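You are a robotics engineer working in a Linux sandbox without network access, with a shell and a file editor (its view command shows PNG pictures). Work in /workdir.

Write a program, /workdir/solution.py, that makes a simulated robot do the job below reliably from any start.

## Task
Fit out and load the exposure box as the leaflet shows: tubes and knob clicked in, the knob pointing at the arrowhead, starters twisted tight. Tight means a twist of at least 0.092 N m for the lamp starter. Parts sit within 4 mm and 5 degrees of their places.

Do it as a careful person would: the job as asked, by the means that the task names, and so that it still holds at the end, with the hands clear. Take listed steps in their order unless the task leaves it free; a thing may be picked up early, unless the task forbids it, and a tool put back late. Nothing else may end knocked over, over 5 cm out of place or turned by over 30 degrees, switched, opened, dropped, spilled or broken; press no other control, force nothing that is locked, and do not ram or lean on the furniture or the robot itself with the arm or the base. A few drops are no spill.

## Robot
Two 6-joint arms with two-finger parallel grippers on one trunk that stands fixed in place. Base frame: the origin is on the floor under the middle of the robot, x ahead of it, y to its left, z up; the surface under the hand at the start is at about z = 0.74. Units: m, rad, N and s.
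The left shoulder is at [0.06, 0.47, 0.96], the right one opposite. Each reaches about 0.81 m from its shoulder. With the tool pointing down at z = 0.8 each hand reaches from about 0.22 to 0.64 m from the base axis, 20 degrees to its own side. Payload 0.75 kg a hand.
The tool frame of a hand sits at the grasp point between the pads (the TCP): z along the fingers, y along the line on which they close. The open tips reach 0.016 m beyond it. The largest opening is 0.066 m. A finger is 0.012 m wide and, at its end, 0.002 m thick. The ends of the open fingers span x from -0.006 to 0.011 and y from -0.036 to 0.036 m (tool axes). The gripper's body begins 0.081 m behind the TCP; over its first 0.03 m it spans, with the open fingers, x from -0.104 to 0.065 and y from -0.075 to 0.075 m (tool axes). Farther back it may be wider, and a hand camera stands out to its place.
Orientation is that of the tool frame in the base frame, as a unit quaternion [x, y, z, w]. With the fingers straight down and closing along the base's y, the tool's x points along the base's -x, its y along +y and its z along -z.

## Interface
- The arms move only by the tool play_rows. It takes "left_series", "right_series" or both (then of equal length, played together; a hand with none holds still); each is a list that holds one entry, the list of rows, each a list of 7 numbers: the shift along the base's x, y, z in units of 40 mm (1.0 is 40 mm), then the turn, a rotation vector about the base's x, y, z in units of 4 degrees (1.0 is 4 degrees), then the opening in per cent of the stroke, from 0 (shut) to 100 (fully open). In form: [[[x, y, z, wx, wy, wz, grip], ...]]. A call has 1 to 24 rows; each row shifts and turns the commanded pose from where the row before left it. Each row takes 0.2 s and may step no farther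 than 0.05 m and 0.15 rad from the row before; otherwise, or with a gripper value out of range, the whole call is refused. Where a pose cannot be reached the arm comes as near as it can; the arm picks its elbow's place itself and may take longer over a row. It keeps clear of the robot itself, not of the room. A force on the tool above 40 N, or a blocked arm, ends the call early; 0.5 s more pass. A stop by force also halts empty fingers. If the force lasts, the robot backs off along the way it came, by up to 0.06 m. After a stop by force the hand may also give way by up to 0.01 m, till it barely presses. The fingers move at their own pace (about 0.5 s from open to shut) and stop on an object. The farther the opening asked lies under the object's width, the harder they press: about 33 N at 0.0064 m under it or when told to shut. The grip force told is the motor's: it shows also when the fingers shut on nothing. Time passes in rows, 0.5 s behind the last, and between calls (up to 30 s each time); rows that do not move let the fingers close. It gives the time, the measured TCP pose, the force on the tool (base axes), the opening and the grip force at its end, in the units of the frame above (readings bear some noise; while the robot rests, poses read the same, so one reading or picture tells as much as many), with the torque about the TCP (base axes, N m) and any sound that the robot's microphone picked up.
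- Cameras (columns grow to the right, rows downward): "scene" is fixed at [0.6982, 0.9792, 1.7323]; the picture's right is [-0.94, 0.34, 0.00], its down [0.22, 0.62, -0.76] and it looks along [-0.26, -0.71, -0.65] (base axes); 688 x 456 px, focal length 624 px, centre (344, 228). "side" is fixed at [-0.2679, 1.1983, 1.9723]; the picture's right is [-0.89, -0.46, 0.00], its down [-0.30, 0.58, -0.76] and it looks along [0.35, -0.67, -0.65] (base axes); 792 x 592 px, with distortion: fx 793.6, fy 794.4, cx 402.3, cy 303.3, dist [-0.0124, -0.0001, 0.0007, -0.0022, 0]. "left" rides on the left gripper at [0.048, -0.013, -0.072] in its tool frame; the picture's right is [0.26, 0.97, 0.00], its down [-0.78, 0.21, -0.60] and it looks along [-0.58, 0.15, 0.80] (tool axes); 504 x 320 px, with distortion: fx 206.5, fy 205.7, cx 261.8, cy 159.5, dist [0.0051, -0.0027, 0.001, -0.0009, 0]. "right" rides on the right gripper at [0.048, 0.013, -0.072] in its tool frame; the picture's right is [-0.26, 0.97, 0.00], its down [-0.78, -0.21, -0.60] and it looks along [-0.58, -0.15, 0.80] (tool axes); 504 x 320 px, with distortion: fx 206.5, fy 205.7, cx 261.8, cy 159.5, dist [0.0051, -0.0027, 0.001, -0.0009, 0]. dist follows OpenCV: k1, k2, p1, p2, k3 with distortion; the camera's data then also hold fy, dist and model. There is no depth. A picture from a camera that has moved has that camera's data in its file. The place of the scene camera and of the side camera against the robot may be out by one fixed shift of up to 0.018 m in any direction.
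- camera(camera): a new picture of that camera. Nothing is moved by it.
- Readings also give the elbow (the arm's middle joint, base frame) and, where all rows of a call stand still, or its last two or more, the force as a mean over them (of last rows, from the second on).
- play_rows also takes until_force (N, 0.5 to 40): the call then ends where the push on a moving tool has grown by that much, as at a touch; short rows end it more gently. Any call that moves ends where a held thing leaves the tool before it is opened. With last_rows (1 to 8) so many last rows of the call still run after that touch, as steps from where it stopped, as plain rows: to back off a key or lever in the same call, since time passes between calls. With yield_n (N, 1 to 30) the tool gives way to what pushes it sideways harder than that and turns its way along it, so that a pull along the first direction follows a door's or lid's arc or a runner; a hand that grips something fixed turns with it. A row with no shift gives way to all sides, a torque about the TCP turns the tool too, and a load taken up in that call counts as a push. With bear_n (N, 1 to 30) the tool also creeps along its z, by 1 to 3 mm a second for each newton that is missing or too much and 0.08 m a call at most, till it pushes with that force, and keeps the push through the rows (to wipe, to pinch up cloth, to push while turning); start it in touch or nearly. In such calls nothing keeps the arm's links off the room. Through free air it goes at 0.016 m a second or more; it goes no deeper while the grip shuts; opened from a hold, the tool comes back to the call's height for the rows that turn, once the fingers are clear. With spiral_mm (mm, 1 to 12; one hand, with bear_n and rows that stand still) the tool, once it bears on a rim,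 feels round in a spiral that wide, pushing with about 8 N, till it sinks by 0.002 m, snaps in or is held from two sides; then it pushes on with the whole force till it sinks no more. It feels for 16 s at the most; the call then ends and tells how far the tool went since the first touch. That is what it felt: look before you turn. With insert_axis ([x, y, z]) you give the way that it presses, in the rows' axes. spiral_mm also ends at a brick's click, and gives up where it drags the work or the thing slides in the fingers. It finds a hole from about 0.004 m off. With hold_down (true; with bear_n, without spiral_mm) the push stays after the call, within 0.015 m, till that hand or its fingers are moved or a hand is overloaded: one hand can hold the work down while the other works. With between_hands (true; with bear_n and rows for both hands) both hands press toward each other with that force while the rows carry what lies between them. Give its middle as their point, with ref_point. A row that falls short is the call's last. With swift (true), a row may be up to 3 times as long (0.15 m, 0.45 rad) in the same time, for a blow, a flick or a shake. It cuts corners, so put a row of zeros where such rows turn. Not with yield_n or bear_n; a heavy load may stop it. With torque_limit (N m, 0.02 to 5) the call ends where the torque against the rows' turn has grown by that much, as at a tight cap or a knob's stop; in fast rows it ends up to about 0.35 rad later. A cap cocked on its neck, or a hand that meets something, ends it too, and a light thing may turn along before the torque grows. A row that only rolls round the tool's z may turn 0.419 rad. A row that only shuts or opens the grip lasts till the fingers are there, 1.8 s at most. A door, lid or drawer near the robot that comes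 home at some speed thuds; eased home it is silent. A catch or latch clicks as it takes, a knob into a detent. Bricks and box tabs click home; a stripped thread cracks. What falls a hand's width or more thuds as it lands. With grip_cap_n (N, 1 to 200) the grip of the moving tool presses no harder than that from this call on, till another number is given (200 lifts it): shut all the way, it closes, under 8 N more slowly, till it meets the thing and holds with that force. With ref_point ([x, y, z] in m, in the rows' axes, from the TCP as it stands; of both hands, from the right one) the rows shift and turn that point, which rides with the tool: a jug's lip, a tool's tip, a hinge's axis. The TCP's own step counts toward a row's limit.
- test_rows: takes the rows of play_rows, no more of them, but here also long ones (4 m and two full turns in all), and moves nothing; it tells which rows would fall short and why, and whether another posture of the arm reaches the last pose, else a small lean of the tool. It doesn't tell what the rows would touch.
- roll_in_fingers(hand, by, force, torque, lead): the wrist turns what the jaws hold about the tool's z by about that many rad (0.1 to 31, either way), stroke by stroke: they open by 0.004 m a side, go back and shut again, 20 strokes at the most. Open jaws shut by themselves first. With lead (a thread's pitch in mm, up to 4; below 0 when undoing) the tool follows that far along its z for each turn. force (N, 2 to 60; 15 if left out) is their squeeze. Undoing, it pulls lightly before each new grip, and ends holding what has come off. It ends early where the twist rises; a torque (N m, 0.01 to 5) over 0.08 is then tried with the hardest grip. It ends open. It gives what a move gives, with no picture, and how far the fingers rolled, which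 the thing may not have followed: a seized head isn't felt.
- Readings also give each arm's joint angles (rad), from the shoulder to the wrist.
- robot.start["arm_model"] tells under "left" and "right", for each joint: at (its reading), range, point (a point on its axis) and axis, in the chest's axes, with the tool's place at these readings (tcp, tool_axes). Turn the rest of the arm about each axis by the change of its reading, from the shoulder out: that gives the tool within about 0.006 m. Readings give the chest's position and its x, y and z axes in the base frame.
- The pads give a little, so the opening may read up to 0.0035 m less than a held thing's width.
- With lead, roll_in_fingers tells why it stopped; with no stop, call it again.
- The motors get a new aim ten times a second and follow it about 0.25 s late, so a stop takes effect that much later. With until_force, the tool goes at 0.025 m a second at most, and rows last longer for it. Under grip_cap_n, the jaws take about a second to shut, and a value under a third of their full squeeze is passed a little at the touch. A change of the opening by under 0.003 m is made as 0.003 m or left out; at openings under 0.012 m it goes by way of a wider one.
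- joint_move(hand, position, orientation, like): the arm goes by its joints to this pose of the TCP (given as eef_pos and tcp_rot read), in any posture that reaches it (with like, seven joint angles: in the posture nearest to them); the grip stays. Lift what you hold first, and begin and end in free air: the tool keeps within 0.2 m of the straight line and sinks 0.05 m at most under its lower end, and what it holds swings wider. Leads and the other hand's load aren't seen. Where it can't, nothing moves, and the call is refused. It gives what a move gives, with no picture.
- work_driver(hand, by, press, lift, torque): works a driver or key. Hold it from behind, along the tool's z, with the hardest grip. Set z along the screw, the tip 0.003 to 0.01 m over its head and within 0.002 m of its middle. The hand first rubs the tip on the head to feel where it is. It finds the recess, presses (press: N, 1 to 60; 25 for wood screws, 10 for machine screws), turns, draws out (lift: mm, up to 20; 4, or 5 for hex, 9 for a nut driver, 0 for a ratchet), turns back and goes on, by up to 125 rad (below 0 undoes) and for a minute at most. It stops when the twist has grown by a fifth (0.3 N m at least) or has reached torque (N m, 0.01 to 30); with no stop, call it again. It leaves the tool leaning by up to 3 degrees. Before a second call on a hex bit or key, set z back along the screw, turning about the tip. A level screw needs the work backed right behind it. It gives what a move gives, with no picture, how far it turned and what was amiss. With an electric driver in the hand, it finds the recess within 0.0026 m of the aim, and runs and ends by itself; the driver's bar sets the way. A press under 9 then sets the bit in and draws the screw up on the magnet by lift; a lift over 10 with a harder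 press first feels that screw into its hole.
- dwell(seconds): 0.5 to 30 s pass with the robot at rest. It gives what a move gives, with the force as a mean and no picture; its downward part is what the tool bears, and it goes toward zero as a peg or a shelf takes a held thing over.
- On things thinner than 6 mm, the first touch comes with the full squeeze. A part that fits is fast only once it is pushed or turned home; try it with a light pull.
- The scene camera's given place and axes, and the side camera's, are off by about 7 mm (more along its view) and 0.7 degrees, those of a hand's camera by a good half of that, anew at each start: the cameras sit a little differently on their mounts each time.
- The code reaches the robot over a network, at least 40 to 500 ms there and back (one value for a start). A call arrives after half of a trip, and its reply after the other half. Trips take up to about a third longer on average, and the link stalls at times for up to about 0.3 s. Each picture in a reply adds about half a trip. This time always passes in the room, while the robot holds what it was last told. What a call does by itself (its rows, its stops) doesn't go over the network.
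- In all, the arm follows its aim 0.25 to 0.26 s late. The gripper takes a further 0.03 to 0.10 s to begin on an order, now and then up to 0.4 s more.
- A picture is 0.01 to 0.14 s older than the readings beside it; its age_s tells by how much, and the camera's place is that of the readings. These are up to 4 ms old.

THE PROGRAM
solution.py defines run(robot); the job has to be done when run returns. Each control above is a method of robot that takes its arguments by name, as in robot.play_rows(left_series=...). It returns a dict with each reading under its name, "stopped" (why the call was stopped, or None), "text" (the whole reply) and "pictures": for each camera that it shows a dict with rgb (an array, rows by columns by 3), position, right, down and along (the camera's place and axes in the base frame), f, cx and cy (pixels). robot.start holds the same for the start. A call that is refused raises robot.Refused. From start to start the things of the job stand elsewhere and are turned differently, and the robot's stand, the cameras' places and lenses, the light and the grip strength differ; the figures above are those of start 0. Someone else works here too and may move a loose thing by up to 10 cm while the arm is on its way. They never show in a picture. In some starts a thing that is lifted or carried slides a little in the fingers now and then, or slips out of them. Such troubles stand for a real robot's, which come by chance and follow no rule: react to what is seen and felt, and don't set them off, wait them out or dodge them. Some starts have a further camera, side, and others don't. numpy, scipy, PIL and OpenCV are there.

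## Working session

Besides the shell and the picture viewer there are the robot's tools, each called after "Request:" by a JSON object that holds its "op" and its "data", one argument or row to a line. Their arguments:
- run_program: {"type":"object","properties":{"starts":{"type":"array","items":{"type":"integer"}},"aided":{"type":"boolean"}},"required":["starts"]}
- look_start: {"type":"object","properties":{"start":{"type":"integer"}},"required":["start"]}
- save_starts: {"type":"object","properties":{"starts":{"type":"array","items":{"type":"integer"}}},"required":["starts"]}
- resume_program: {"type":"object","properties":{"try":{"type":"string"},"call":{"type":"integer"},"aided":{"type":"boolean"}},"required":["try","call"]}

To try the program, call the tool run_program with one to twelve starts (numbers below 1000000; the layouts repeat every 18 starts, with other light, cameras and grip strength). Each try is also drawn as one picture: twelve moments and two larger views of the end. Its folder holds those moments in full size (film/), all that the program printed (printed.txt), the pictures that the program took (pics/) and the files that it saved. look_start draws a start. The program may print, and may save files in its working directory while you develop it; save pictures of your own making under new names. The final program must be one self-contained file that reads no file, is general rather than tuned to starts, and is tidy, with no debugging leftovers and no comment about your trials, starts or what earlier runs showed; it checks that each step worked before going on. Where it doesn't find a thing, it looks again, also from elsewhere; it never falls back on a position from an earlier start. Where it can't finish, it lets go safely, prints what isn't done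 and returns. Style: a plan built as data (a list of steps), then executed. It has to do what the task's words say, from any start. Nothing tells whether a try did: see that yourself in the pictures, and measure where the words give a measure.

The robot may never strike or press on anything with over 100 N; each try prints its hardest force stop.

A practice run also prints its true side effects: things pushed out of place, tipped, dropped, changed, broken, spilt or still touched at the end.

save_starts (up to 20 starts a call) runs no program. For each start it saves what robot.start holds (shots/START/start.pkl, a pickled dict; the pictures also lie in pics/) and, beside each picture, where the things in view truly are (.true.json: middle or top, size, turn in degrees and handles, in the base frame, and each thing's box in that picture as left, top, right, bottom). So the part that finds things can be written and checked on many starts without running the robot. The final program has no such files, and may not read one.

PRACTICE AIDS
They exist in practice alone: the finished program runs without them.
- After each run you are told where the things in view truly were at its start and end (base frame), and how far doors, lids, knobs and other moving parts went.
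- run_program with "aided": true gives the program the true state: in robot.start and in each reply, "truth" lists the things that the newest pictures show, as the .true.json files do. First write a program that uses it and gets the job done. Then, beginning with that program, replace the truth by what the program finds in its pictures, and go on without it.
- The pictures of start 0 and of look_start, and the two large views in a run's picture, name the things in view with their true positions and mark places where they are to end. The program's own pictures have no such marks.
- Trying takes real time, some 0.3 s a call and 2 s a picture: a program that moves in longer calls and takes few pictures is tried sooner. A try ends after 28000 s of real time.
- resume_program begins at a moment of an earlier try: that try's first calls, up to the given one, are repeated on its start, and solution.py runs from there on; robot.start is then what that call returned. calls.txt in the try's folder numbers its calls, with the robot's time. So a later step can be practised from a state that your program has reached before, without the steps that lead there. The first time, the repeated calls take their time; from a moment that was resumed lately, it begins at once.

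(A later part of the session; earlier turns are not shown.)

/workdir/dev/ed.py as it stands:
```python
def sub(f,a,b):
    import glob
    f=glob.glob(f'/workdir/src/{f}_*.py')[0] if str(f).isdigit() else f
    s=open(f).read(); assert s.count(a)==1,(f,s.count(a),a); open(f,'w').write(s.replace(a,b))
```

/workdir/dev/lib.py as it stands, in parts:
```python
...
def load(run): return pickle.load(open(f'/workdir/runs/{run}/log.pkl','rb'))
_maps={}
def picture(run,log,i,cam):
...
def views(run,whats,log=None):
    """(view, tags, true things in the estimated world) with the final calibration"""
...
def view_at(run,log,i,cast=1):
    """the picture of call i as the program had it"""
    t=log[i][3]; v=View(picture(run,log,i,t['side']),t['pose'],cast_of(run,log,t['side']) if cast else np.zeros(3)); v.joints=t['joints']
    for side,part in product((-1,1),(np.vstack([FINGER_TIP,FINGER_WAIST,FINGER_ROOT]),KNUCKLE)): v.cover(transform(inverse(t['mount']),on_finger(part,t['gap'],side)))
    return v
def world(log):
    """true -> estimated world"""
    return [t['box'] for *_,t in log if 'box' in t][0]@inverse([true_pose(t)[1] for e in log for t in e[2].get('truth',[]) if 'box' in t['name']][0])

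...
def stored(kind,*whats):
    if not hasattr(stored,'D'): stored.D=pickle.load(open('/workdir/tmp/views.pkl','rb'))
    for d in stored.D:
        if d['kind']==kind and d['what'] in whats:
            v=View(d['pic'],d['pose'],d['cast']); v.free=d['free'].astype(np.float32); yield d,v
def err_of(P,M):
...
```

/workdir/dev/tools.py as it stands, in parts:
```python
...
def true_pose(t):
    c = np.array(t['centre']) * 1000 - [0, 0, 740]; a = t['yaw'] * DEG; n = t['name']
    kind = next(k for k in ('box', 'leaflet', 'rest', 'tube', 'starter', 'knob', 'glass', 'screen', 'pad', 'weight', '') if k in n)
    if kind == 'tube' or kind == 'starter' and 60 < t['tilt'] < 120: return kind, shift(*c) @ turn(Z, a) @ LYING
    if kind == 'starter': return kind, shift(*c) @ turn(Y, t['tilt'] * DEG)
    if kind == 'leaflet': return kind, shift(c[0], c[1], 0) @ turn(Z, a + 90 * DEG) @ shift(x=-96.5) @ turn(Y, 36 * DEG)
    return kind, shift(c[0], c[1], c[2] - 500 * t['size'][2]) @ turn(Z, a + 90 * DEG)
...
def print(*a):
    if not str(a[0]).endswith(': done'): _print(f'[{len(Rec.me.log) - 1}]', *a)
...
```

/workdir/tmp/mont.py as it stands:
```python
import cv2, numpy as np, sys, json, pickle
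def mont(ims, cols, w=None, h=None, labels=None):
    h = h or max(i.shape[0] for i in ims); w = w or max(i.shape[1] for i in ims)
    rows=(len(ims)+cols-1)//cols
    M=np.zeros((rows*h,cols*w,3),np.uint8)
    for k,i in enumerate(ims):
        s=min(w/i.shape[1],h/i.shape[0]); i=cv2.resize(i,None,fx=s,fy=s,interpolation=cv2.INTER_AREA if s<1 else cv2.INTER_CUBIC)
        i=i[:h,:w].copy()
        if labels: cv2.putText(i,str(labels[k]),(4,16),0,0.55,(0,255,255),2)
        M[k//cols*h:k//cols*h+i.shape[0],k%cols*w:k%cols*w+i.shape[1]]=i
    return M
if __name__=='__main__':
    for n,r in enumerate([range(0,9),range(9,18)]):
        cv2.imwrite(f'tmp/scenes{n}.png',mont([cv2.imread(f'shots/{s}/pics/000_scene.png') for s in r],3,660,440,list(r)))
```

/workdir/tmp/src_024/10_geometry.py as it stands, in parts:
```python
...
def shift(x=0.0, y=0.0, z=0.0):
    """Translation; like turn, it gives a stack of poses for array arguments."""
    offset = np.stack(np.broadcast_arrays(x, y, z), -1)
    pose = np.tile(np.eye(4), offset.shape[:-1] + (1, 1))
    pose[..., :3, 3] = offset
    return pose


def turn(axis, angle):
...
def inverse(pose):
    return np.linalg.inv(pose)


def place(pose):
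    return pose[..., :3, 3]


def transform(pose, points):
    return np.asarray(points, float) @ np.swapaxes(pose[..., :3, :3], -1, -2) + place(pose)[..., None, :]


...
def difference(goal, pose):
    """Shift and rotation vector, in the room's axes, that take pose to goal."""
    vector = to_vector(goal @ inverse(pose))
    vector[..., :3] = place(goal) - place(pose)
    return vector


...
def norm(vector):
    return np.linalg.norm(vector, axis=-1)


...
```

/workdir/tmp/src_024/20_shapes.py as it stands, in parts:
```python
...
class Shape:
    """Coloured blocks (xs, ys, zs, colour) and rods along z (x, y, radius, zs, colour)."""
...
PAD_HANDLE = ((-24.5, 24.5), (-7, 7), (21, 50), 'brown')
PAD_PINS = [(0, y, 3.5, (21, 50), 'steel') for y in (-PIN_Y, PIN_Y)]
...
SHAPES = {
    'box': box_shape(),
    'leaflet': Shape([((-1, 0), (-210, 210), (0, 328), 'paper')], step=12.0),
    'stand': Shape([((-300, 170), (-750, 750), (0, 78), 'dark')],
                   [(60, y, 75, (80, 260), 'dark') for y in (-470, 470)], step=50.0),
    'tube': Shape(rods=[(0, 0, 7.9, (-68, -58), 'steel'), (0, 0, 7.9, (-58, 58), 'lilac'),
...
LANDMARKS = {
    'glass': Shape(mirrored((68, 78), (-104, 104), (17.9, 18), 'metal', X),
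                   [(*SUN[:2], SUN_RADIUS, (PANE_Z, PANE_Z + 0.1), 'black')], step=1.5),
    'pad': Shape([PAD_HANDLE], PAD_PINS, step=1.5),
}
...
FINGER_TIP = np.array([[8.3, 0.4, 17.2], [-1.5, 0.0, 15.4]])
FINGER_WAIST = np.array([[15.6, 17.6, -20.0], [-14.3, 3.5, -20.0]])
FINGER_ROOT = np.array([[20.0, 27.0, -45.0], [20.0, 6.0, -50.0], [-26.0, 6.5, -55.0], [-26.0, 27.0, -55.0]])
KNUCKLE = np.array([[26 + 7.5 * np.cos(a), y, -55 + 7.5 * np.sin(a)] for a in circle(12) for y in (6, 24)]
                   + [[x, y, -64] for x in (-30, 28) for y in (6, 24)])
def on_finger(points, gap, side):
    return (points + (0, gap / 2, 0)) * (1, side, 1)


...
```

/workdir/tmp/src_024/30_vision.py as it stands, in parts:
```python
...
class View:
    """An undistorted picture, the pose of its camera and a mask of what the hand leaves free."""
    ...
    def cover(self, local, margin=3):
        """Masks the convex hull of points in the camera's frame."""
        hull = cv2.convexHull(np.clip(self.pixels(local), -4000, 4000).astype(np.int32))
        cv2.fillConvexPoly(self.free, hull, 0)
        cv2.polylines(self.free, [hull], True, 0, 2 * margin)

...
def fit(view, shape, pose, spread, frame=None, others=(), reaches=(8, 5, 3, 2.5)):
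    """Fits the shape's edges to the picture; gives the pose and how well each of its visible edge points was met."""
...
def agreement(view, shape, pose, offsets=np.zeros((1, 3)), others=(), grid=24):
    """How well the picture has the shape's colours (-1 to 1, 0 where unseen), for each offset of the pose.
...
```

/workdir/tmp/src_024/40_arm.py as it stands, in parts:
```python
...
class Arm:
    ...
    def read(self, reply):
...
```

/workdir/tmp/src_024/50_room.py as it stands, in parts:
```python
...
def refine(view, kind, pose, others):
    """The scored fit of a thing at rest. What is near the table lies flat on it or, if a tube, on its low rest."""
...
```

View /workdir/tmp/a.png

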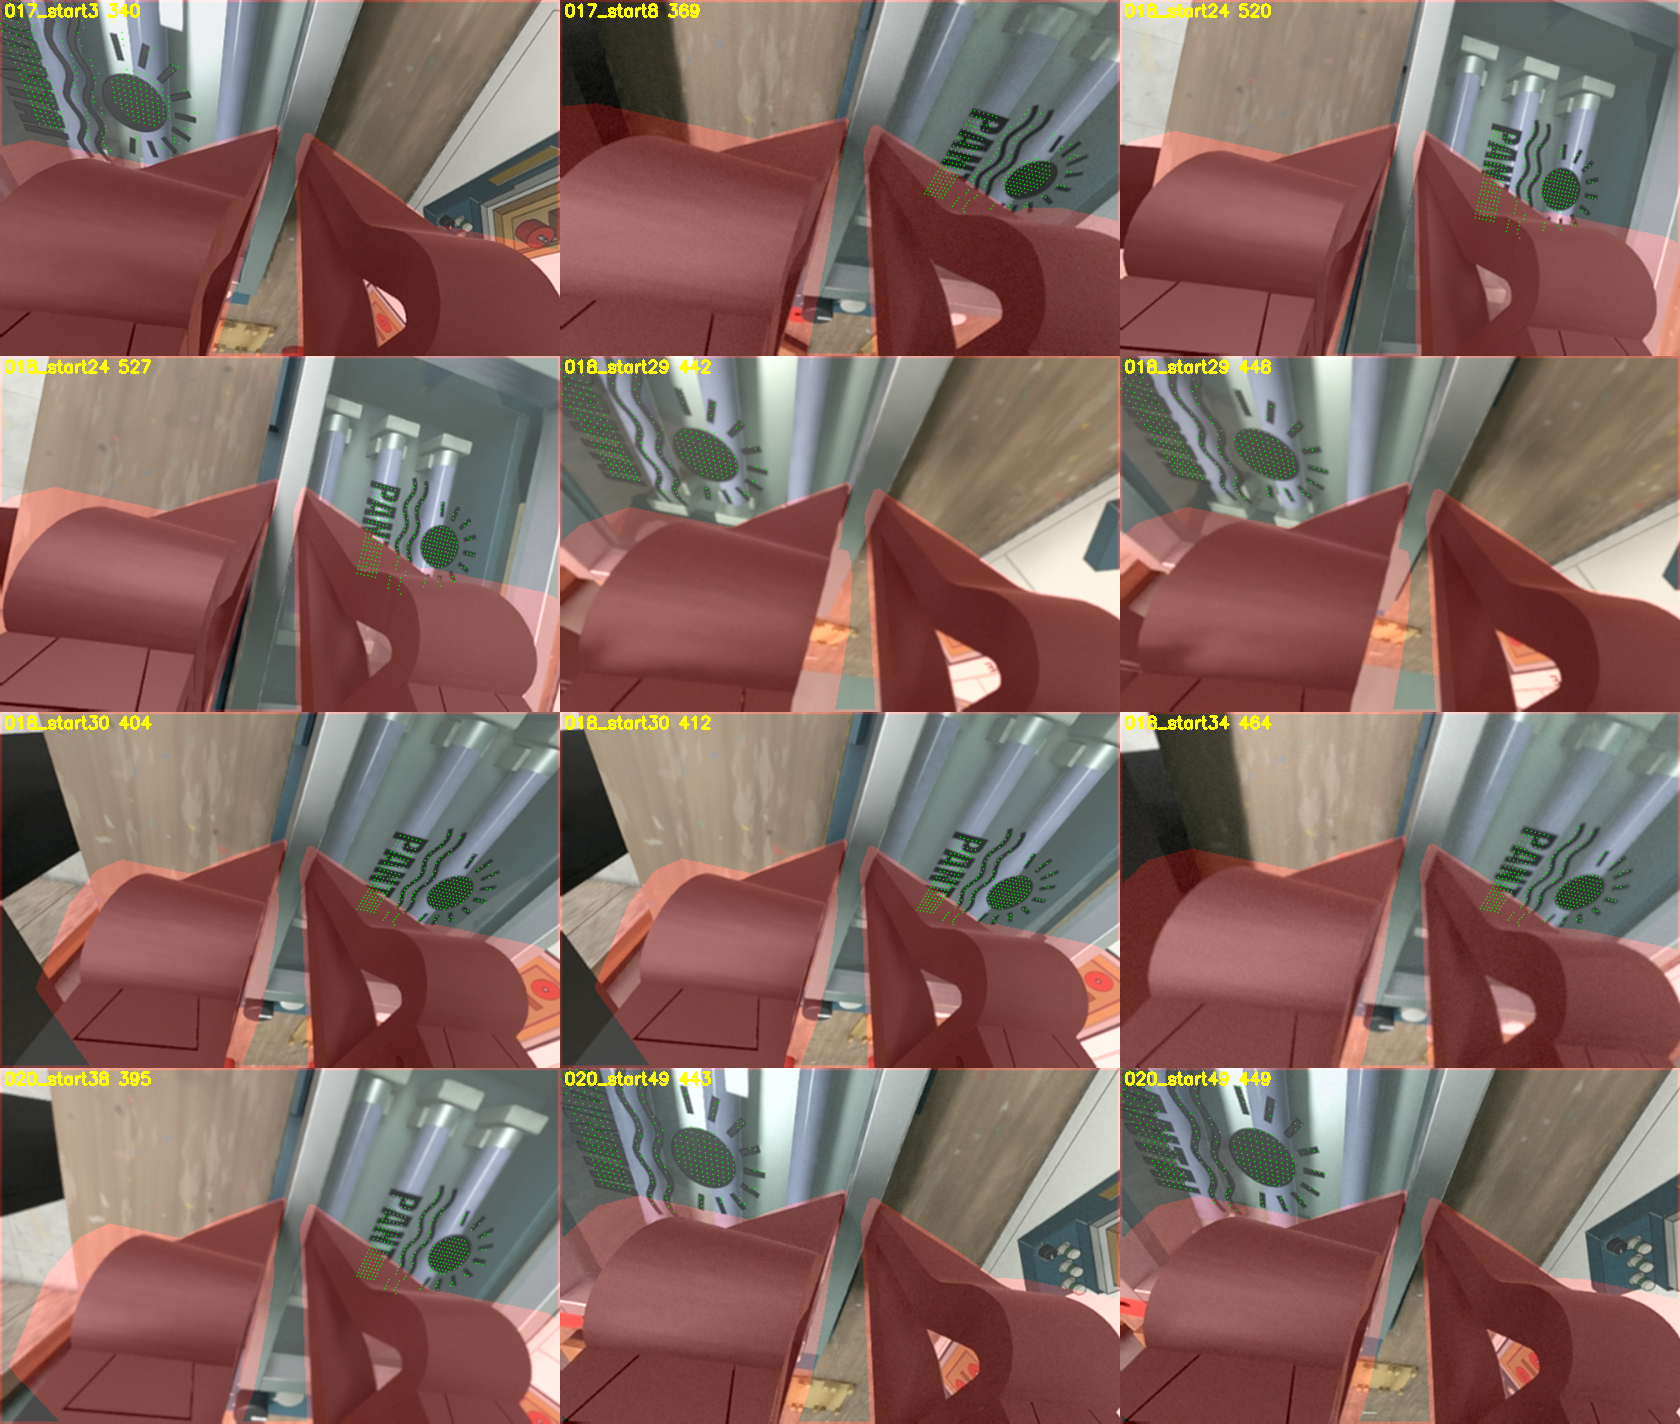

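```bash
cd /workdir && cat dev/pv.py; python dev/pv.py 024_start64:173,176,178,185
```

```text
"""pictures: python dev/pv.py [-r] RUN:i,j,k ...   (-r: raw, no overlay)"""
exec(open('/workdir/dev/lib.py').read())
ims=[];lab=[]; raw='-r' in sys.argv
for a in sys.argv[1:]:
    if ':' not in a: continue
    run,idx=a.split(':'); log=load(run)
    for i in map(int,idx.split(',')):
        t=log[i][3]; v=view_at(run,log,i); it=[]
        if t['held']: it=[(t['held'][0],t['pose']@inverse(t['mount'])@t.get('held_after',t['held'][1]))]
        it+=[(k,M) for k,M,f in t.get('things_after',t['things']) if k not in('stand','leaflet') and not(t['held'] and not f)]
        ims.append(draw(v,[] if raw else it,2)); lab.append(f"{run} {i} {t['stack'][-2]}")
n=len(ims); cols=1 if n==1 else 2 if n<=6 else 3; w={1:1008,2:756,3:504}[cols]
show(ims,cols,w,w*320//504,lab)
```

View /workdir/tmp/a.png

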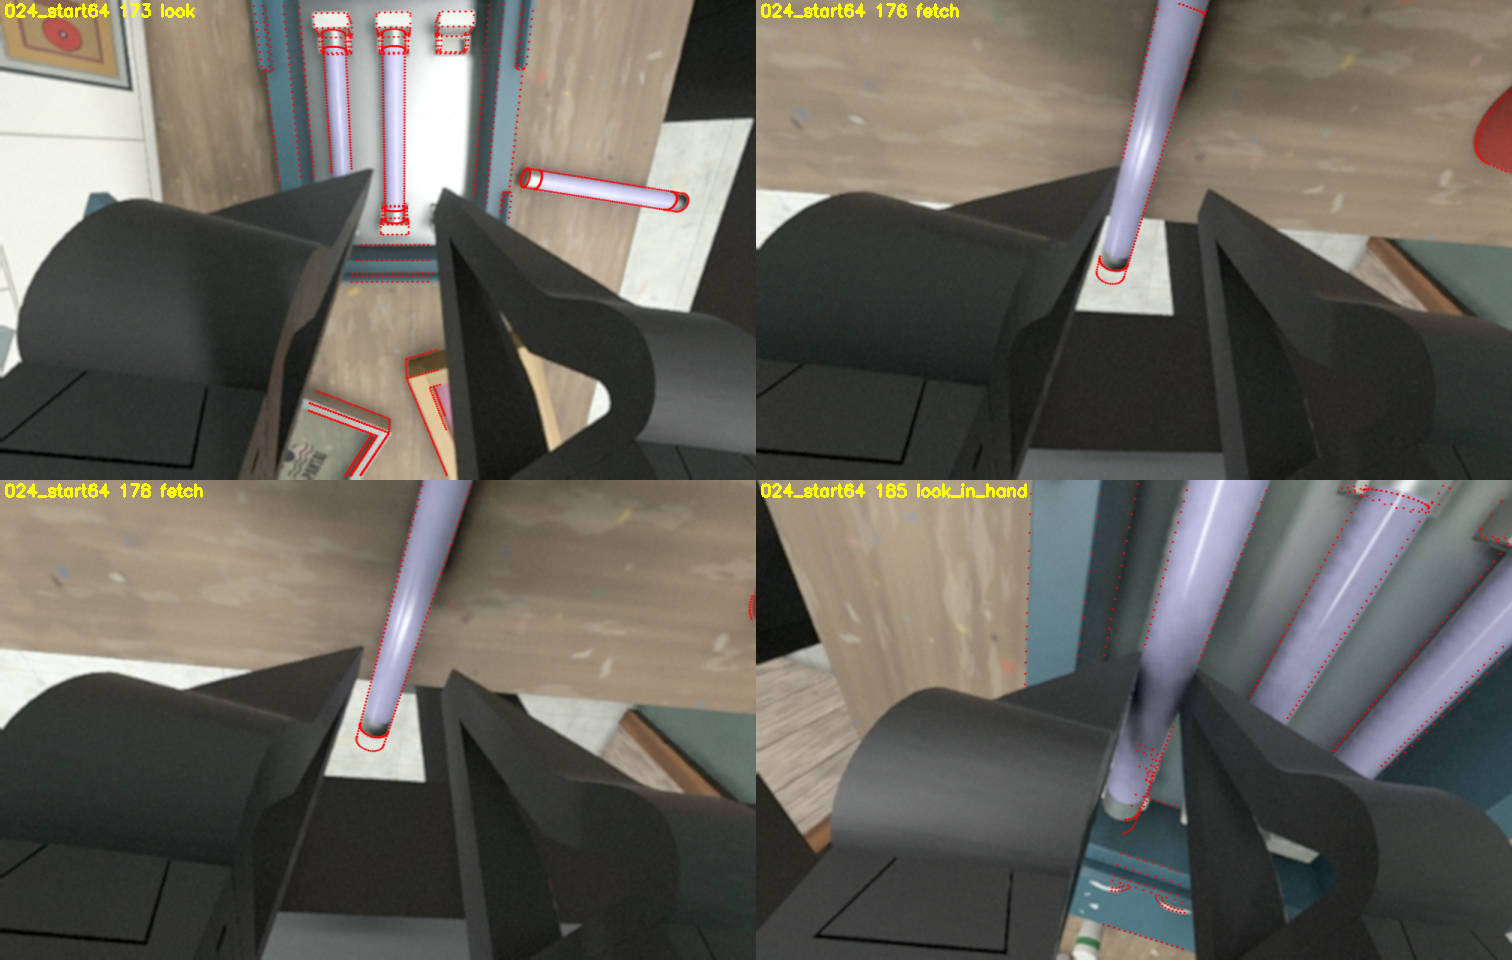

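```bash
cd /workdir && cat > tmp/t91.py <<'P'
# per run: in-hand corrections, est-true, pecks, elbow margins
exec(open('/workdir/dev/lib.py').read())
np.set_printoptions(precision=1)
for run in sys.argv[1:]:
    log=load(run); W=world(log); o=[]; pecks={}; elb=[]
    for i,(n,kw,r,t) in enumerate(log):
        if 'held_after' in t:
            k=t['held'][0]; d=difference(t['held_after'],t['held'][1]); P=t['pose']@inverse(t['mount'])@t['held_after']; T=[W@M for kk,M in map(true_pose,r['truth']) if kk==k]
            e=place(P)-place(min(T,key=lambda M:norm(place(M)-place(P)))) if T else np.zeros(3)
            if norm(d[:3])>3.5 or norm(e)>4.5: o.append(f'{i}:{k[:4]} d{d[:3]} e{e}')
            if 'lower_into' in t['stack']: pecks[t['step']]=pecks.get(t['step'],0)+1
        if n=='play_rows' and 'joints' in t and ('settle' in t['stack'] or 'sinks_in' in t['stack']) and t['joints'][2]<.5: elb.append((t['step'],round(t['joints'][2],2)))
    print(run,'pecks',list(pecks.values()),'elbow',{s:min(b for a,b in elb if a==s) for s,_ in elb}); print('   ',*o)
P
python tmp/t91.py 024_start{55,58,59,63,64,68}
cat > tmp/t92.py <<'P'
exec(open('/workdir/dev/lib.py').read())
run='024_start64'; log=load(run); W=world(log)
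for i in 176,178:
    t=log[i][3]; v=view_at(run,log,i); T=[W@M for k,M in map(true_pose,log[i][2]['truth']) if k=='tube']; M=min(T,key=lambda M:M[0,3])
    for d in range(-12,13,3):
        P,s,seen=refine(v,'tube',M@shift(z=d),[]); print(i,d,(place(P)-place(M))@M[:3,2].round(2),round(s,3),round(seen,2),agreement(v,SHAPES['tube'],P)[0])
P
python tmp/t92.py
```

```text
024_start55 pecks [1, 1, 1, 1, 1, 1, 2, 1, 1, 1, 1, 1] elbow {'pad': np.float64(0.49)}
   
024_start58 pecks [1, 1, 1, 1, 1, 1, 1, 1, 1, 1, 1, 3] elbow {'weight 2': np.float64(0.26)}
   
024_start59 pecks [1, 1, 1, 1, 1, 1, 1, 1, 1, 1, 1, 1] elbow {'starter 1': np.float64(0.5)}
   
024_start63 pecks [1, 1, 1, 1, 1, 1, 2, 1, 1, 2, 1, 1] elbow {}
   
024_start64 pecks [1, 1, 2, 1, 2, 1, 2, 1, 1, 1, 1, 1] elbow {'starter 1': np.float64(0.43)}
    185:tube d[-0.1  0.  -0.4] e[ 0.3 -9.2  1.2] 437:pad d[-5.6 -0.4 -1.5] e[-5.6  0.9 -1. ]
024_start68 pecks [1, 1, 1, 1, 1, 1, 1, 1, 1, 1, 1, 1] elbow {}
   
176 -12 -13.322792359282102 0.156 0.6 [0.13]
176 -9 -8.862942733165108 0.22 0.61 [0.16]
176 -6 -7.086325415493681 0.137 0.66 [0.12]
176 -3 -1.1036896729488128 0.646 0.72 [0.42]
176 0 -1.8771290039611477 0.469 0.71 [0.42]
176 3 2.4213973318587523 0.153 0.8 [0.16]
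176 6 6.33208164107874 0.222 0.87 [0.3]
176 9 8.749062013112653 0.105 0.87 [0.13]
176 12 12.034707050466622 0.044 0.93 [0.04]
178 -12 -8.27716652755651 0.594 0.53 [0.29]
178 -9 -7.1206857648786475 0.581 0.53 [0.28]
178 -6 -1.3182060080689642 0.768 0.6 [0.48]
178 -3 -1.2628210538377191 0.773 0.6 [0.48]
178 0 -1.144230583915946 0.774 0.6 [0.48]
178 3 2.609824612185556 0.717 0.67 [0.51]
178 6 8.651637614925567 0.604 0.73 [0.44]
178 9 8.771460323644607 0.603 0.73 [0.44]
178 12 13.674751568387498 0.686 0.8 [0.62]
```

```bash
cd /workdir && python dev/tr.py 024_start63 pad | cut -c1-200 | tail -50; python dev/pv.py 024_start64:437 024_start63:384,398
```

```text
379 r close_on>glide (261.3,-334.7,66.6) err(0.0,0.1,-0.9) F(3,2,5) g32.0
380 r close_on>glide (262.9,-334.2,43.3) err(1.6,0.6,-0.2) F(2,0,5) g32.0
381 r fetch>close_on>grip (262.7,-334.6,42.7) F(3,0,10) g15.4
382 r lift_out>glide (262.4,-334.4,68.4) err(-0.3,0.2,0.7) F(-1,-2,-9) g15.4 held(258.2,-335.3,26.2) true(258.2,-335.2,26.0) 0 yaw8/8
383 r lower_into>travel (389.7,4.5,146.3) err(-0.5,1.4,3.7)
384 r lower_into>glide (388.4,3.3,126.6) err(-1.8,0.2,-0.0) F(4,5,3) g15.4 held(383.7,3.6,84.4) true(383.6,3.4,85.0) 1 yaw0/1
385 r lower_into>look_in_hand seen(-0.9,-0.2,-0.1) inhand(0.4,-0.1,-0.7)(0.1,0.8,0.1) est-true(-0.2,0.1,0.1) tilt1.0
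386 r settle>nudge (389.9,3.7,126.6) err(0.4,0.8,0.0) F(-9,-14,-5) g15.4 held(385.1,3.8,85.2) true(384.6,3.4,85.0) 1 yaw0/1
387 r settle>nudge (388.8,2.2,128.1) err(-0.6,-0.8,1.4) F(-8,-11,-4) g15.4 held(383.9,2.1,86.6) true(383.6,1.4,86.0) 0 yaw0/1
388 r settle>nudge (389.3,2.9,128.1) err(-0.1,-0.1,0.0) F(-7,-8,-2) g15.4 held(384.4,2.9,86.6) true(384.6,2.4,86.0) 0 yaw0/1
389 r sinks_in>glide (391.0,2.8,114.4) err(2.0,-0.1,-0.4) F(4,4,4) g15.4 held(386.6,3.0,73.0) true(385.6,2.4,72.0) 1 yaw0/1
390 r sinks_in>glide (391.1,3.0,106.9) err(2.1,0.0,-0.9) F(-0,-2,2) g15.4 held(386.6,3.1,65.4) true(385.6,2.4,65.0) 0 yaw0/1
391 r sinks_in>glide (391.9,4.1,95.0) err(2.9,1.1,2.7) F(8,12,12) g15.4 held(387.5,4.4,53.5) true(386.6,4.4,53.0) 0 yaw0/1
392 r centre_in>glide (392.3,5.0,97.1) err(0.4,0.9,0.1) F(-2,-4,-7) g15.4 held(387.9,5.4,55.6) true(387.6,5.4,55.0) 0 yaw0/1
393 r settle>glide (390.8,2.9,96.3) err(1.8,-0.1,-0.8) F(9,14,-4) g15.4 held(386.4,3.2,54.8) true(385.6,2.4,54.0) 0 yaw0/0
394 r settle>nudge (389.4,2.2,96.6) err(0.1,-0.5,0.3) F(-6,-8,-2) g15.4 held(384.7,2.4,55.1) true(383.6,1.4,54.0) 1 yaw1/1
395 r centre_in>let_go>grip (388.9,2.6,97.2) F(-7,-9,-3) g22.2 held(384.2,2.9,55.7) true(383.6,1.4,53.0) 0 yaw1/1
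396 r let_go>glide (389.3,3.2,149.7) err(0.3,0.5,2.5) F(-1,-1,-6) g22.2
397 r look>travel (399.4,-15.8,209.4) err(-2.4,0.9,0.3)
398 r misfit>look seen(-1.0,0.3,0.3) misfit -2.0 -1.5 1.9 | 0.4 0.1 0.5 SETBACK the pad is 3.2 mm and 0.6 degrees off
399 r clear_hands>grip (400.0,-15.1,214.8) F(16,19,3) g32.3
400 r clear_hands>glide (397.9,-14.4,254.1) err(-2.2,0.7,-0.6) F(-16,-15,-6) g32.3
401 r look>travel (408.6,-61.5,244.1) err(0.6,-2.1,-0.6)
402 r take_stock>look box 386.8 -45.6
403 r look>travel (403.5,-15.2,230.5) err(1.7,1.5,1.4)
404 r take_stock>look leg ('left', 0, 14, 1, ([383.,   3.,  53.]), ([386.,   3.,  52.]), True)
405 r make_way>travel (326.5,-464.8,315.1) err(1.3,-1.9,-1.2)
406 l fetch>travel (384.6,1.3,148.2) err(-1.0,-2.7,1.8)
407 l fetch
408 l close_on>glide (386.5,1.6,120.2) err(-0.4,-0.6,0.2) F(-13,18,-2) g32.3
409 l close_on>glide (387.8,2.4,94.9) err(1.0,0.3,-1.1) F(3,-4,4) g32.3
410 l fetch>close_on>grip (387.4,2.4,93.8) F(-7,9,4) g15.4
411 l lift_out>glide (388.3,2.8,116.3) err(0.9,0.4,-2.5) F(3,-5,-7) g15.4 held(384.2,2.7,75.6) true(383.6,2.4,76.0) 0 yaw1/1
412 l lower_into>travel (389.5,3.8,140.1) err(0.1,0.7,-1.1)
413 l lower_into>glide (387.3,3.1,122.4) err(-2.0,-0.0,-2.7) F(-9,11,-1) g15.4 held(383.3,3.2,81.7) true(383.6,3.4,83.0) 0 yaw0/1
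414 l lower_into>look_in_hand seen(-0.7,0.3,-0.1) inhand(0.3,0.0,-0.1)(-0.0,-0.1,-0.3) est-true(-0.5,-0.1,-0.2) tilt0.0
415 l settle>nudge (389.9,3.8,123.0) err(1.2,0.3,0.6) F(4,-5,-2) g15.4 held(385.9,4.1,82.4) true(385.6,3.4,82.0) 1 yaw0/0
416 l settle>nudge (388.3,4.3,123.9) err(-0.6,0.7,0.9) F(-7,10,-5) g15.4 held(384.0,4.7,83.3) true(383.6,3.4,84.0) 1 yaw0/0
417 l settle>nudge (389.5,2.7,125.7) err(0.6,-1.0,1.8) F(-1,2,-2) g15.4 held(385.4,2.8,85.1) true(384.6,2.4,85.0) 0 yaw0/0
418 l settle>nudge (389.2,3.0,125.7) err(0.3,-0.6,-0.0) F(9,-13,-0) g15.4 held(385.1,3.1,85.1) true(384.6,2.4,85.0) 0 yaw0/0
419 l settle>nudge (389.0,3.4,125.1) err(0.1,-0.2,-0.6) F(9,-13,1) g15.4 held(384.8,3.6,84.5) true(384.6,2.4,85.0) 0 yaw0/0
420 l sinks_in>glide (387.9,3.0,115.2) err(-1.1,-0.5,1.2) F(-0,0,2) g15.4 held(383.7,3.4,74.6) true(383.6,3.4,74.0) 1 yaw0/0
421 l sinks_in>glide (388.0,3.0,107.6) err(-0.9,-0.5,0.6) F(3,-4,4) g15.4 held(383.8,3.3,67.0) true(383.6,3.4,68.0) 1 yaw0/0
422 l sinks_in>glide (389.6,3.0,94.9) err(0.6,-0.5,3.4) F(2,-4,5) g15.4 held(385.4,3.2,54.2) true(384.6,3.4,54.0) 0 yaw0/0
423 l centre_in>glide (389.8,2.5,101.4) err(0.2,-0.4,4.5) F(13,-19,-3) g15.4 held(385.8,2.5,60.7) true(385.6,2.4,60.0) 0 yaw0/0
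424 l settle>nudge (388.7,4.1,100.8) err(-0.2,0.4,-0.6) F(6,-9,-2) g15.4 held(384.5,4.3,60.2) true(384.6,4.4,60.0) 0 yaw0/0
425 l centre_in>let_go>grip (387.9,5.2,100.8) F(-4,5,-3) g22.2 held(383.6,5.7,60.2) true(384.6,4.4,53.0) 0 yaw-1/0
426 l let_go>glide (388.5,5.7,154.1) err(0.6,0.5,3.2) F(-3,2,-7) g22.2
427 l look>travel (398.7,23.4,203.0) err(-2.6,0.2,-2.0)
428 l misfit>look seen(0.1,0.5,-0.3) misfit -0.9 0.8 0.2 | 0.5 0.1 -0.7 leg ('right', 1, 44, 12, ([ 559., -503.,    1.]), ([385.,  46.,  74.]), True)Traceback (most recent call last):
  File "/workdir/dev/pv.py", line 8, in <module>
    t=log[i][3]; v=view_at(run,log,i); it=[]
                   ~~~~~~~^^^^^^^^^^^
  File "<string>", line 85, in view_at
  File "<string>", line 17, in picture
KeyError: 'right'
```

```bash
cd /workdir && python dev/tr.py 024_start64 430 441 | cut -c1-200;  python dev/pv.py 024_start64:437 024_start63:398
```

```text
430 r close_on>glide (304.4,-226.8,65.3) err(0.3,1.7,-0.4) F(2,-0,4) g31.7
431 r settle>nudge (304.4,-227.9,65.3) err(0.3,0.6,-0.1) F(1,1,-2) g31.7
432 r close_on>glide (304.8,-227.4,41.5) err(0.7,1.1,-0.3) F(2,2,4) g31.7
433 r fetch>close_on>grip (305.1,-226.9,41.2) F(6,4,9) g15.4
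434 r lift_out>glide (305.6,-225.2,66.0) err(0.5,1.7,-0.1) F(1,-0,-7) g15.4 held(300.7,-225.3,24.3) true(300.9,-225.5,25.0) 0 yaw1/1
436 r set_down>travel (264.6,95.7,79.3) err(-0.3,0.7,7.6)
437 r fetch>set_down>look_in_hand inhand(-5.6,-0.4,-1.5)(0.1,-6.5,-0.5) est-true(-5.6,0.9,-1.0) tilt2.0
438 r set_down>glide (265.1,94.2,49.0) err(-0.9,-0.4,-0.1) F(1,4,3) g15.4 held(269.4,94.6,7.9) true(272.4,94.2,9.0) 7 yaw179/-180
439 r set_down>glide (265.5,96.9,43.8) err(-0.6,2.3,4.6) F(-4,-16,5) g15.4 held(269.5,97.8,2.6) true(272.3,97.2,4.0) 6 yaw179/-180
440 r relax>glide (264.7,98.0,44.9) err(-0.8,1.1,1.2) F(-1,-6,-1) g15.4 held(268.5,99.0,3.8) true(272.3,98.2,5.0) 6 yaw179/-180
441 r set_down>let_go>grip (264.7,98.0,44.9) F(-2,-8,-2) g32.2 held(268.5,99.0,3.8) true(274.3,98.3,0.0) 0 yaw179/-180
```

View /workdir/tmp/a.png

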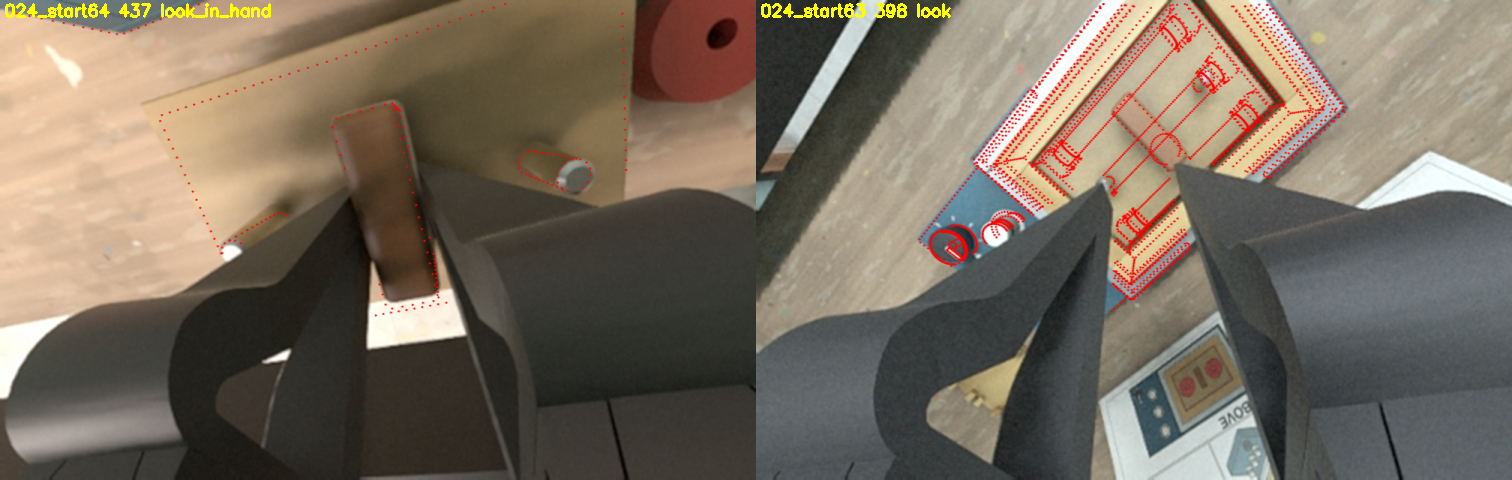

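```bash
cd /workdir && grep -l "views.pkl','wb'" tmp/*.py; cat $(grep -l "/views.pkl','wb'" tmp/*.py | head -1); ls -la tmp/views.pkl
```

```text
tmp/mkglass.py
tmp/t84.py
# collect pictures: hover / in-hand / check views for each kind, with truth
exec(open('/workdir/dev/lib.py').read())
out=[]
for run in sys.argv[1:]:
    log=load(run); W=world(log); cnt={}
    for i,(n,kw,r,t) in enumerate(log):
        if n!='camera' or t['step']=='survey': continue
        st=t['stack']; k=t['step'].split()[0]
        what='hand' if 'held_after' in t else 'check' if 'misfit' in st else 'hover' if st[-2]=='fetch' else 'stock' if 'take_stock' in st else None
        if what is None: continue
        T=t['pose']@inverse(t['mount'])
        if what=='hand':
            if 'close_on' in log[i-3][3].get('stack',[])+log[i-4][3].get('stack',[])+log[i-2][3].get('stack',[]) or 'anchor' not in cnt: cnt['anchor']=t['held'][1]; cnt['n']=0
            cnt['n']+=1
            if cnt['n']>3: continue
        c=[(W@true_pose(x)[1],x['tilt']) for x in r['truth'] if true_pose(x)[0]==k]
        if not c: continue
        M,tilt=min(c,key=lambda M:norm(place(M[0])-place(T))); v=view_at(run,log,i)
        out.append(dict(run=run,i=i,kind=k,what=what,pic=picture(run,log,i,t['side']),pose=v.pose,cast=v.cast,free=v.free.astype(np.uint8),tool=T,true=M,tilt=tilt,
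             prior=T@cnt['anchor'] if what=='hand' else None,n=cnt.get('n'),things=t['things'],after=t.get('things_after'),step=t['step'],where=st[-3]))
pickle.dump(out,open('/workdir/tmp/views.pkl','wb')); from collections import Counter; print(Counter((o['kind'],o['what']) for o in out))
-rw-r--r-- 1 agent agent 423621680 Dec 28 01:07 tmp/views.pkl
```

```bash
cd /workdir && cat > tmp/mkviews.py <<'P'
# collect pictures: hover / in-hand / check views for each kind, with truth (light: file names only)
exec(open('/workdir/dev/lib.py').read())
out=[]
for run in sys.argv[1:]:
    log=load(run); cnt={}
    try: W=world(log)
    except IndexError: continue
    for i,(n,kw,r,t) in enumerate(log):
        if n=='play_rows' and 'lift_out' in t.get('stack',[]) and 'close_on' in t['stack'] and t.get('held'): cnt=dict(anchor=t['held'][1],n=0)
        if n!='camera' or t['step']=='survey': continue
        st=t['stack']; k=t['held'][0] if t['held'] else t['step'].split()[0]
        what='hand' if 'held_after' in t else 'check' if 'misfit' in st else 'hover' if st[-2]=='fetch' else 'stock' if 'take_stock' in st else None
        if what is None or k not in SHAPES: continue
        T=t['pose']@inverse(t['mount'])
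        if what=='hand':
            if 'anchor' not in cnt: continue
            cnt['n']+=1
            if cnt['n']>3: continue
        c=[(W@true_pose(x)[1],x['tilt']) for x in r['truth'] if true_pose(x)[0]==k]
        if not c: continue
        M,tilt=min(c,key=lambda M:norm(place(M[0])-place(T))); picture(run,log,i,t['side'])
        out.append(dict(run=run,i=i,kind=k,what=what,pic=r['pictures'][t['side']],file=_maps[run][i,t['side']],pose=t['pose'],cast=t['cast'],mount=t['mount'],gap=t['gap'],tool=T,true=M,tilt=tilt,
             prior=T@cnt['anchor'] if what=='hand' else None,n=cnt.get('n'),things=t['things'],after=t.get('things_after'),step=t['step'],where=st[-3],goal=t.get('goal')))
pickle.dump(out,open('/workdir/tmp/views.pkl','wb')); from collections import Counter; print(Counter((o['kind'],o['what']) for o in out))
P
python - <<'P'
exec(open('dev/ed.py').read())
sub('dev/lib.py',"""v=View(d['pic'],d['pose'],d['cast']); v.free=d['free'].astype(np.float32); yield d,v""","""v=View(dict(d['pic'],rgb=cv2.imread(d['file'])[:,:,::-1].copy()),d['pose'],d['cast'])
            for side,part in product((-1,1),(np.vstack([FINGER_TIP,FINGER_WAIST,FINGER_ROOT]),KNUCKLE)): v.cover(transform(inverse(d['mount']),on_finger(part,d['gap'],side)))
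            yield d,v""")
P
python tmp/mkviews.py $(cd runs; ls -d 017* 018* 020* 022* 023* 024* | while read r; do [ -f $r/log.pkl ] && echo $r; done); V=1 python tmp/t63.py pad 1 | tail -40
```

```text
Counter({('starter', 'hover'): 136, ('tube', 'hover'): 114, ('glass', 'hover'): 64, ('starter', 'hand'): 64, ('tube', 'check'): 54, ('starter', 'check'): 51, ('weight', 'hover'): 47, ('tube', 'hand'): 47, ('glass', 'hand'): 44, ('weight', 'hand'): 33, ('weight', 'check'): 30, ('pad', 'hover'): 29, ('pad', 'hand'): 25, ('glass', 'check'): 22, ('knob', 'hover'): 18, ('knob', 'check'): 17, ('screen', 'hover'): 17, ('pad', 'check'): 17, ('screen', 'check'): 15, ('knob', 'hand'): 12, ('screen', 'hand'): 10, ('glass', 'stock'): 10, ('pad', 'stock'): 8, ('weight', 'stock'): 6, ('tube', 'stock'): 2})
    020_start38 436 set_down down4 [-0.2  1.4 -2.6 -0.6]
    020_start38 602 lower_into swing [ 2.9  0.4 -0.5  5. ]
    020_start38 747 lower_into down4 [-0.8 -0.  -3.5  0.7]
    022_start47 290 lower_into down4 [-0.7  0.4 -3.8 -0.4]
    022_start47 290 lower_into down8 [-0.5  0.3 -7.9 -0.4]
    024_start55 351 lower_into down4 [-5.  -1.7 -4.4  4.8]
    024_start55 351 lower_into down8 [ 1.7 -1.9 -7.3  2.2]
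    024_start55 351 lower_into side5 [ 0.7 -1.6  2.6  5.5]
    024_start63 414 lower_into down4 [ 1.  -0.3 -3.   0.9]
    024_start63 414 lower_into swing [ 2.4 -0.   0.1  4.4]
    024_start64 437 set_down none [-5.7 -0.9 -0.3  3.6]
    024_start64 437 set_down down4 [-4.9 -0.8 -3.6  3.6]
    024_start64 437 set_down down8 [-3.8 -0.7 -7.3  3.9]
    024_start64 437 set_down side5 [-7.1 -0.3  7.4 -0.1]
    024_start64 437 set_down swing [-6.9 -0.9 -0.6  5.2]
pad 23
   none   med [-0.4  0.1  0.   0.2] sd [1.2 0.6 0.7 0.9] max [5.7 1.7 2.3 3.6] bad 1
   down4  med [-0.6  0.  -1.1  0.2] sd [1.4 0.7 1.4 1.3] max [5.  1.7 4.4 4.8] bad 3
   down8  med [-0.4  0.1 -1.1  0.2] sd [1.  0.6 2.6 1.1] max [3.8 1.9 7.9 3.9] bad 3
   side5  med [-0.5  0.1  0.1  0.2] sd [1.5 0.6 1.7 1.3] max [7.1 1.6 7.4 5.5] bad 2
   swing  med [0.7 0.1 0.1 1.1] sd [1.9 0.6 0.7 1.9] max [6.9 1.6 2.3 5.2] bad 2
   prior  med [-0.2  0.1  0.4  0. ] sd [0.5 0.6 0.9 0. ] max [1.2 1.6 3.1 0. ] bad 0
```

```bash
cd /workdir && cat > tmp/over.py <<'P'
VAR=os.environ.get('VAR','')
if VAR=='full': del LANDMARKS['pad']
if VAR=='top': LANDMARKS['pad']=Shape([PAD_HANDLE,((-43,43),(-69,69),(20.9,21),'ply')],PAD_PINS,step=1.5)
if VAR=='top3': LANDMARKS['pad']=Shape([PAD_HANDLE,((-43,43),(-69,69),(20.9,21),'ply')],PAD_PINS,step=3)
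if VAR in('both','both2'):
  def fit_between_pads(view, thing, pads):
    shape = LANDMARKS.get(thing.kind, thing.shape)
    lever = norm(thing.middle - place(pads)) + thing.shape.radius
    swings = pads @ turn(Y, np.array([-2, -1, 1, 2]) * min(5 / lever, 0.12)) @ inverse(pads)
    starts = np.vstack([shift(z=[0, -3, -6, -9]), shift(*np.outer(pads[:3, X], [-5, 5])), swings]) @ thing.pose
    fits = [fit(view, shape, pose, (2.5, 0.3, 1, 0.008, 2 / lever, 0.01), pads, (), (10, 6, 4, 3, 2.5)) for pose in starts]
    if VAR=='both2': fits += [fit(view, thing.shape, pose, (2.5, 0.3, 1, 0.008, 2 / lever, 0.01), pads, (), (10, 6, 4, 3, 2.5)) for pose in starts]
    fits = [fit(view, thing.shape, pose, (1, 0.3, 1, 0.008, 1 / lever, 0.01), pads, (), (4, 3, 2.5)) for pose,_ in fits]
    merits = np.array([(met - 0.15).sum() * max(0.1, 0.5 + agreement(view, thing.shape, pose)[0][0]) for pose, met in fits])
    return fits[merits.argmax() if merits.max() > 1.3 * merits[0] + 3 else 0][0]
P
(for v in full top; do echo $v; VAR=$v python tmp/t63.py pad 1; done > tmp/o1.txt &) ; for v in both both2; do echo $v; VAR=$v python tmp/t63.py pad 1; done; cat tmp/o1.txt
```

```text
both
pad 23
   none   med [-0.5  0.3  0.2  0.4] sd [0.9 0.6 0.9 0.9] max [2.7 1.7 3.  2.8] bad 1
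   down4  med [-0.4  0.3 -2.   0.1] sd [1.  0.7 2.1 1.2] max [2.9 1.7 5.8 3.7] bad 6
   down8  med [-0.4  0.2 -0.9  0.1] sd [0.9 0.6 3.9 0.9] max [2.6 1.7 8.8 3. ] bad 9
   side5  med [-0.5  0.2  0.1  0.3] sd [0.7 0.6 0.6 0.6] max [2.7 1.7 2.1 1.8] bad 1
   swing  med [-0.3  0.2  0.2  0.7] sd [1.1 0.6 0.7 1.4] max [3.1 1.6 2.1 4.9] bad 1
   prior  med [-0.2  0.1  0.4  0. ] sd [0.5 0.6 0.9 0. ] max [1.2 1.6 3.1 0. ] bad 0
both2
pad 23
   none   med [-0.5  0.3  0.1  0.4] sd [1.  0.6 0.7 1.2] max [2.9 1.7 2.6 3.3] bad 3
   down4  med [-0.4  0.3 -2.   0.3] sd [0.8 0.6 1.8 1.2] max [2.9 1.7 5.8 3.7] bad 5
   down8  med [-0.2  0.2 -1.2  0.3] sd [2.1 0.7 3.9 0.9] max [ 8.7  1.9 11.3  3. ] bad 10
   side5  med [-0.4  0.3  0.   0.4] sd [0.7 0.6 0.6 0.7] max [2.7 1.7 2.1 1.6] bad 1
   swing  med [-0.3  0.3  0.1  0.5] sd [1.  0.6 0.7 1.3] max [3.1 1.8 2.2 4.9] bad 1
   prior  med [-0.2  0.1  0.4  0. ] sd [0.5 0.6 0.9 0. ] max [1.2 1.6 3.1 0. ] bad 0
full
pad 23
   none   med [-0.4  0.2  0.1  0.3] sd [1.  0.6 0.8 1.2] max [2.9 1.7 2.7 3.4] bad 2
   down4  med [-0.5  0.1 -1.1  0.2] sd [0.7 0.6 2.2 0.9] max [1.6 1.7 5.4 2.5] bad 5
   down8  med [-0.3  0.2 -1.3  0.3] sd [2.  0.6 4.1 1.3] max [ 8.6  1.9 11.3  5.6] bad 10
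   side5  med [-0.5  0.3  0.3  0.1] sd [0.5 0.6 0.7 0.7] max [1.4 1.7 2.2 1.6] bad 0
   swing  med [-0.4  0.2  0.2  0.5] sd [1.2 0.6 0.7 1.4] max [3.7 1.6 2.3 4.6] bad 2
   prior  med [-0.2  0.1  0.4  0. ] sd [0.5 0.6 0.9 0. ] max [1.2 1.6 3.1 0. ] bad 0
top
pad 23
   none   med [-0.2  0.4  0.1  0.1] sd [0.5 0.6 0.7 0.7] max [1.2 1.6 2.2 1.8] bad 0
   down4  med [-0.1  0.3 -0.9  0.3] sd [0.5 0.8 2.3 0.7] max [1.  1.8 7.4 1.5] bad 5
   down8  med [-0.   0.2 -1.3  0. ] sd [1.8 0.7 4.1 0.7] max [ 8.7  1.9 11.2  1.4] bad 10
   side5  med [-0.2  0.4  0.1  0.1] sd [0.5 0.6 0.7 0.7] max [1.2 1.6 2.2 1.8] bad 0
   swing  med [0.2 0.3 0.  1.6] sd [1.2 0.6 0.7 1.8] max [3.1 1.6 2.2 5. ] bad 1
   prior  med [-0.2  0.1  0.4  0. ] sd [0.5 0.6 0.9 0. ] max [1.2 1.6 3.1 0. ] bad 0
```

```bash
cd /workdir && cat > tmp/over.py <<'P'
VAR=eval(os.environ.get('VAR','1.3,1,1'))
if VAR[2]==1: LANDMARKS['pad']=Shape([PAD_HANDLE,((-43,43),(-69,69),(20.9,21),'ply')],PAD_PINS,step=1.5)
def fit_between_pads(view, thing, pads):
    shape = LANDMARKS.get(thing.kind, thing.shape)
    lever = norm(thing.middle - place(pads)) + thing.shape.radius
    swings = pads @ turn(Y, np.array([-2, -1, 1, 2]) * min(5 / lever, 0.12)) @ inverse(pads)
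    starts = np.vstack([shift(z=[0, -3, -6, -9]), shift(*np.outer(pads[:3, X], [-5, 5])), swings]) @ thing.pose
    fits = [fit(view, shape, pose, (2.5, 0.3, VAR[1], 0.008, 2 / lever, 0.01), pads, (), (10, 6, 4, 3, 2.5)) for pose in starts]
    merits = np.array([(met - 0.15).sum() * max(0.1, 0.5 + agreement(view, shape, pose)[0][0]) for pose, met in fits])
    return fits[merits.argmax() if merits.max() > VAR[0] * merits[0] + 3 else 0][0]
P
(for v in 1.1,1,1 1.3,3,1; do echo $v; VAR=$v python tmp/t63.py pad 1; done > tmp/o1.txt &) ; for v in 1.1,3,1 1.0,2,1; do echo $v; VAR=$v python tmp/t63.py pad 1; done; cat tmp/o1.txt
```

```text
1.1,3,1
pad 23
   none   med [-0.2  0.4 -0.   0.3] sd [0.5 0.6 0.7 0.7] max [1.2 1.6 1.5 1.7] bad 0
   down4  med [-0.1  0.3 -0.1  0.3] sd [0.5 0.7 2.6 0.6] max [1.1 1.7 8.4 1.3] bad 4
   down8  med [-0.2  0.2 -1.3  0.1] sd [1.9 0.7 3.5 0.7] max [8.7 1.9 9.7 1.5] bad 8
   side5  med [-0.2  0.4 -0.   0.3] sd [0.6 0.6 0.7 0.7] max [1.8 1.6 1.5 1.7] bad 0
   swing  med [-0.1  0.4  0.1  0.4] sd [0.9 0.6 0.7 1.4] max [3.1 1.6 1.3 4.9] bad 1
   prior  med [-0.2  0.1  0.4  0. ] sd [0.5 0.6 0.9 0. ] max [1.2 1.6 3.1 0. ] bad 0
1.0,2,1
pad 23
   none   med [-0.1  0.4  0.1  0.4] sd [0.6 0.6 0.6 0.8] max [2.2 1.6 1.4 3. ] bad 0
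   down4  med [-0.1  0.3 -0.2  0.3] sd [0.5 0.7 2.4 0.7] max [1.  1.7 8.2 1.7] bad 3
   down8  med [-0.1  0.2 -0.7  0.1] sd [1.9 0.7 3.2 0.7] max [8.8 1.9 8.8 1.5] bad 6
   side5  med [-0.2  0.4 -0.   0.3] sd [0.5 0.6 0.7 0.8] max [1.2 1.6 2.  1.7] bad 0
   swing  med [-0.2  0.4 -0.1  0.4] sd [0.6 0.6 0.7 0.9] max [1.8 1.6 1.6 2.1] bad 0
   prior  med [-0.2  0.1  0.4  0. ] sd [0.5 0.6 0.9 0. ] max [1.2 1.6 3.1 0. ] bad 0
1.1,1,1
pad 23
   none   med [-0.2  0.4  0.1  0.2] sd [0.6 0.6 0.5 0.8] max [2.2 1.6 1.2 3.1] bad 0
   down4  med [-0.1  0.4 -0.8  0.3] sd [0.5 0.8 2.3 0.7] max [1.  1.7 7.4 1.5] bad 4
   down8  med [ 0.1  0.2 -1.3  0. ] sd [1.9 0.7 3.6 0.7] max [8.7 1.9 8.9 1.7] bad 8
   side5  med [-0.2  0.4  0.1  0.1] sd [0.5 0.6 0.7 0.7] max [1.2 1.6 2.2 1.8] bad 0
   swing  med [-0.2  0.3  0.1  0.4] sd [0.9 0.6 0.7 1.4] max [3.1 1.6 2.2 5. ] bad 1
   prior  med [-0.2  0.1  0.4  0. ] sd [0.5 0.6 0.9 0. ] max [1.2 1.6 3.1 0. ] bad 0
1.3,3,1
pad 23
   none   med [-0.2  0.4 -0.   0.3] sd [0.5 0.6 0.7 0.7] max [1.2 1.6 1.5 1.7] bad 0
   down4  med [-0.1  0.3 -0.1  0. ] sd [0.5 0.7 2.6 0.7] max [1.1 1.7 8.4 1.3] bad 4
   down8  med [-0.1  0.2 -1.3  0.1] sd [1.9 0.7 3.8 0.7] max [8.7 1.9 9.7 1.5] bad 10
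   side5  med [-0.2  0.4 -0.   0.3] sd [0.6 0.6 0.7 0.7] max [1.8 1.6 1.5 1.7] bad 0
   swing  med [ 0.2  0.4 -0.1  0.9] sd [1.1 0.6 0.7 1.8] max [3.1 1.6 1.5 4.9] bad 1
   prior  med [-0.2  0.1  0.4  0. ] sd [0.5 0.6 0.9 0. ] max [1.2 1.6 3.1 0. ] bad 0
```

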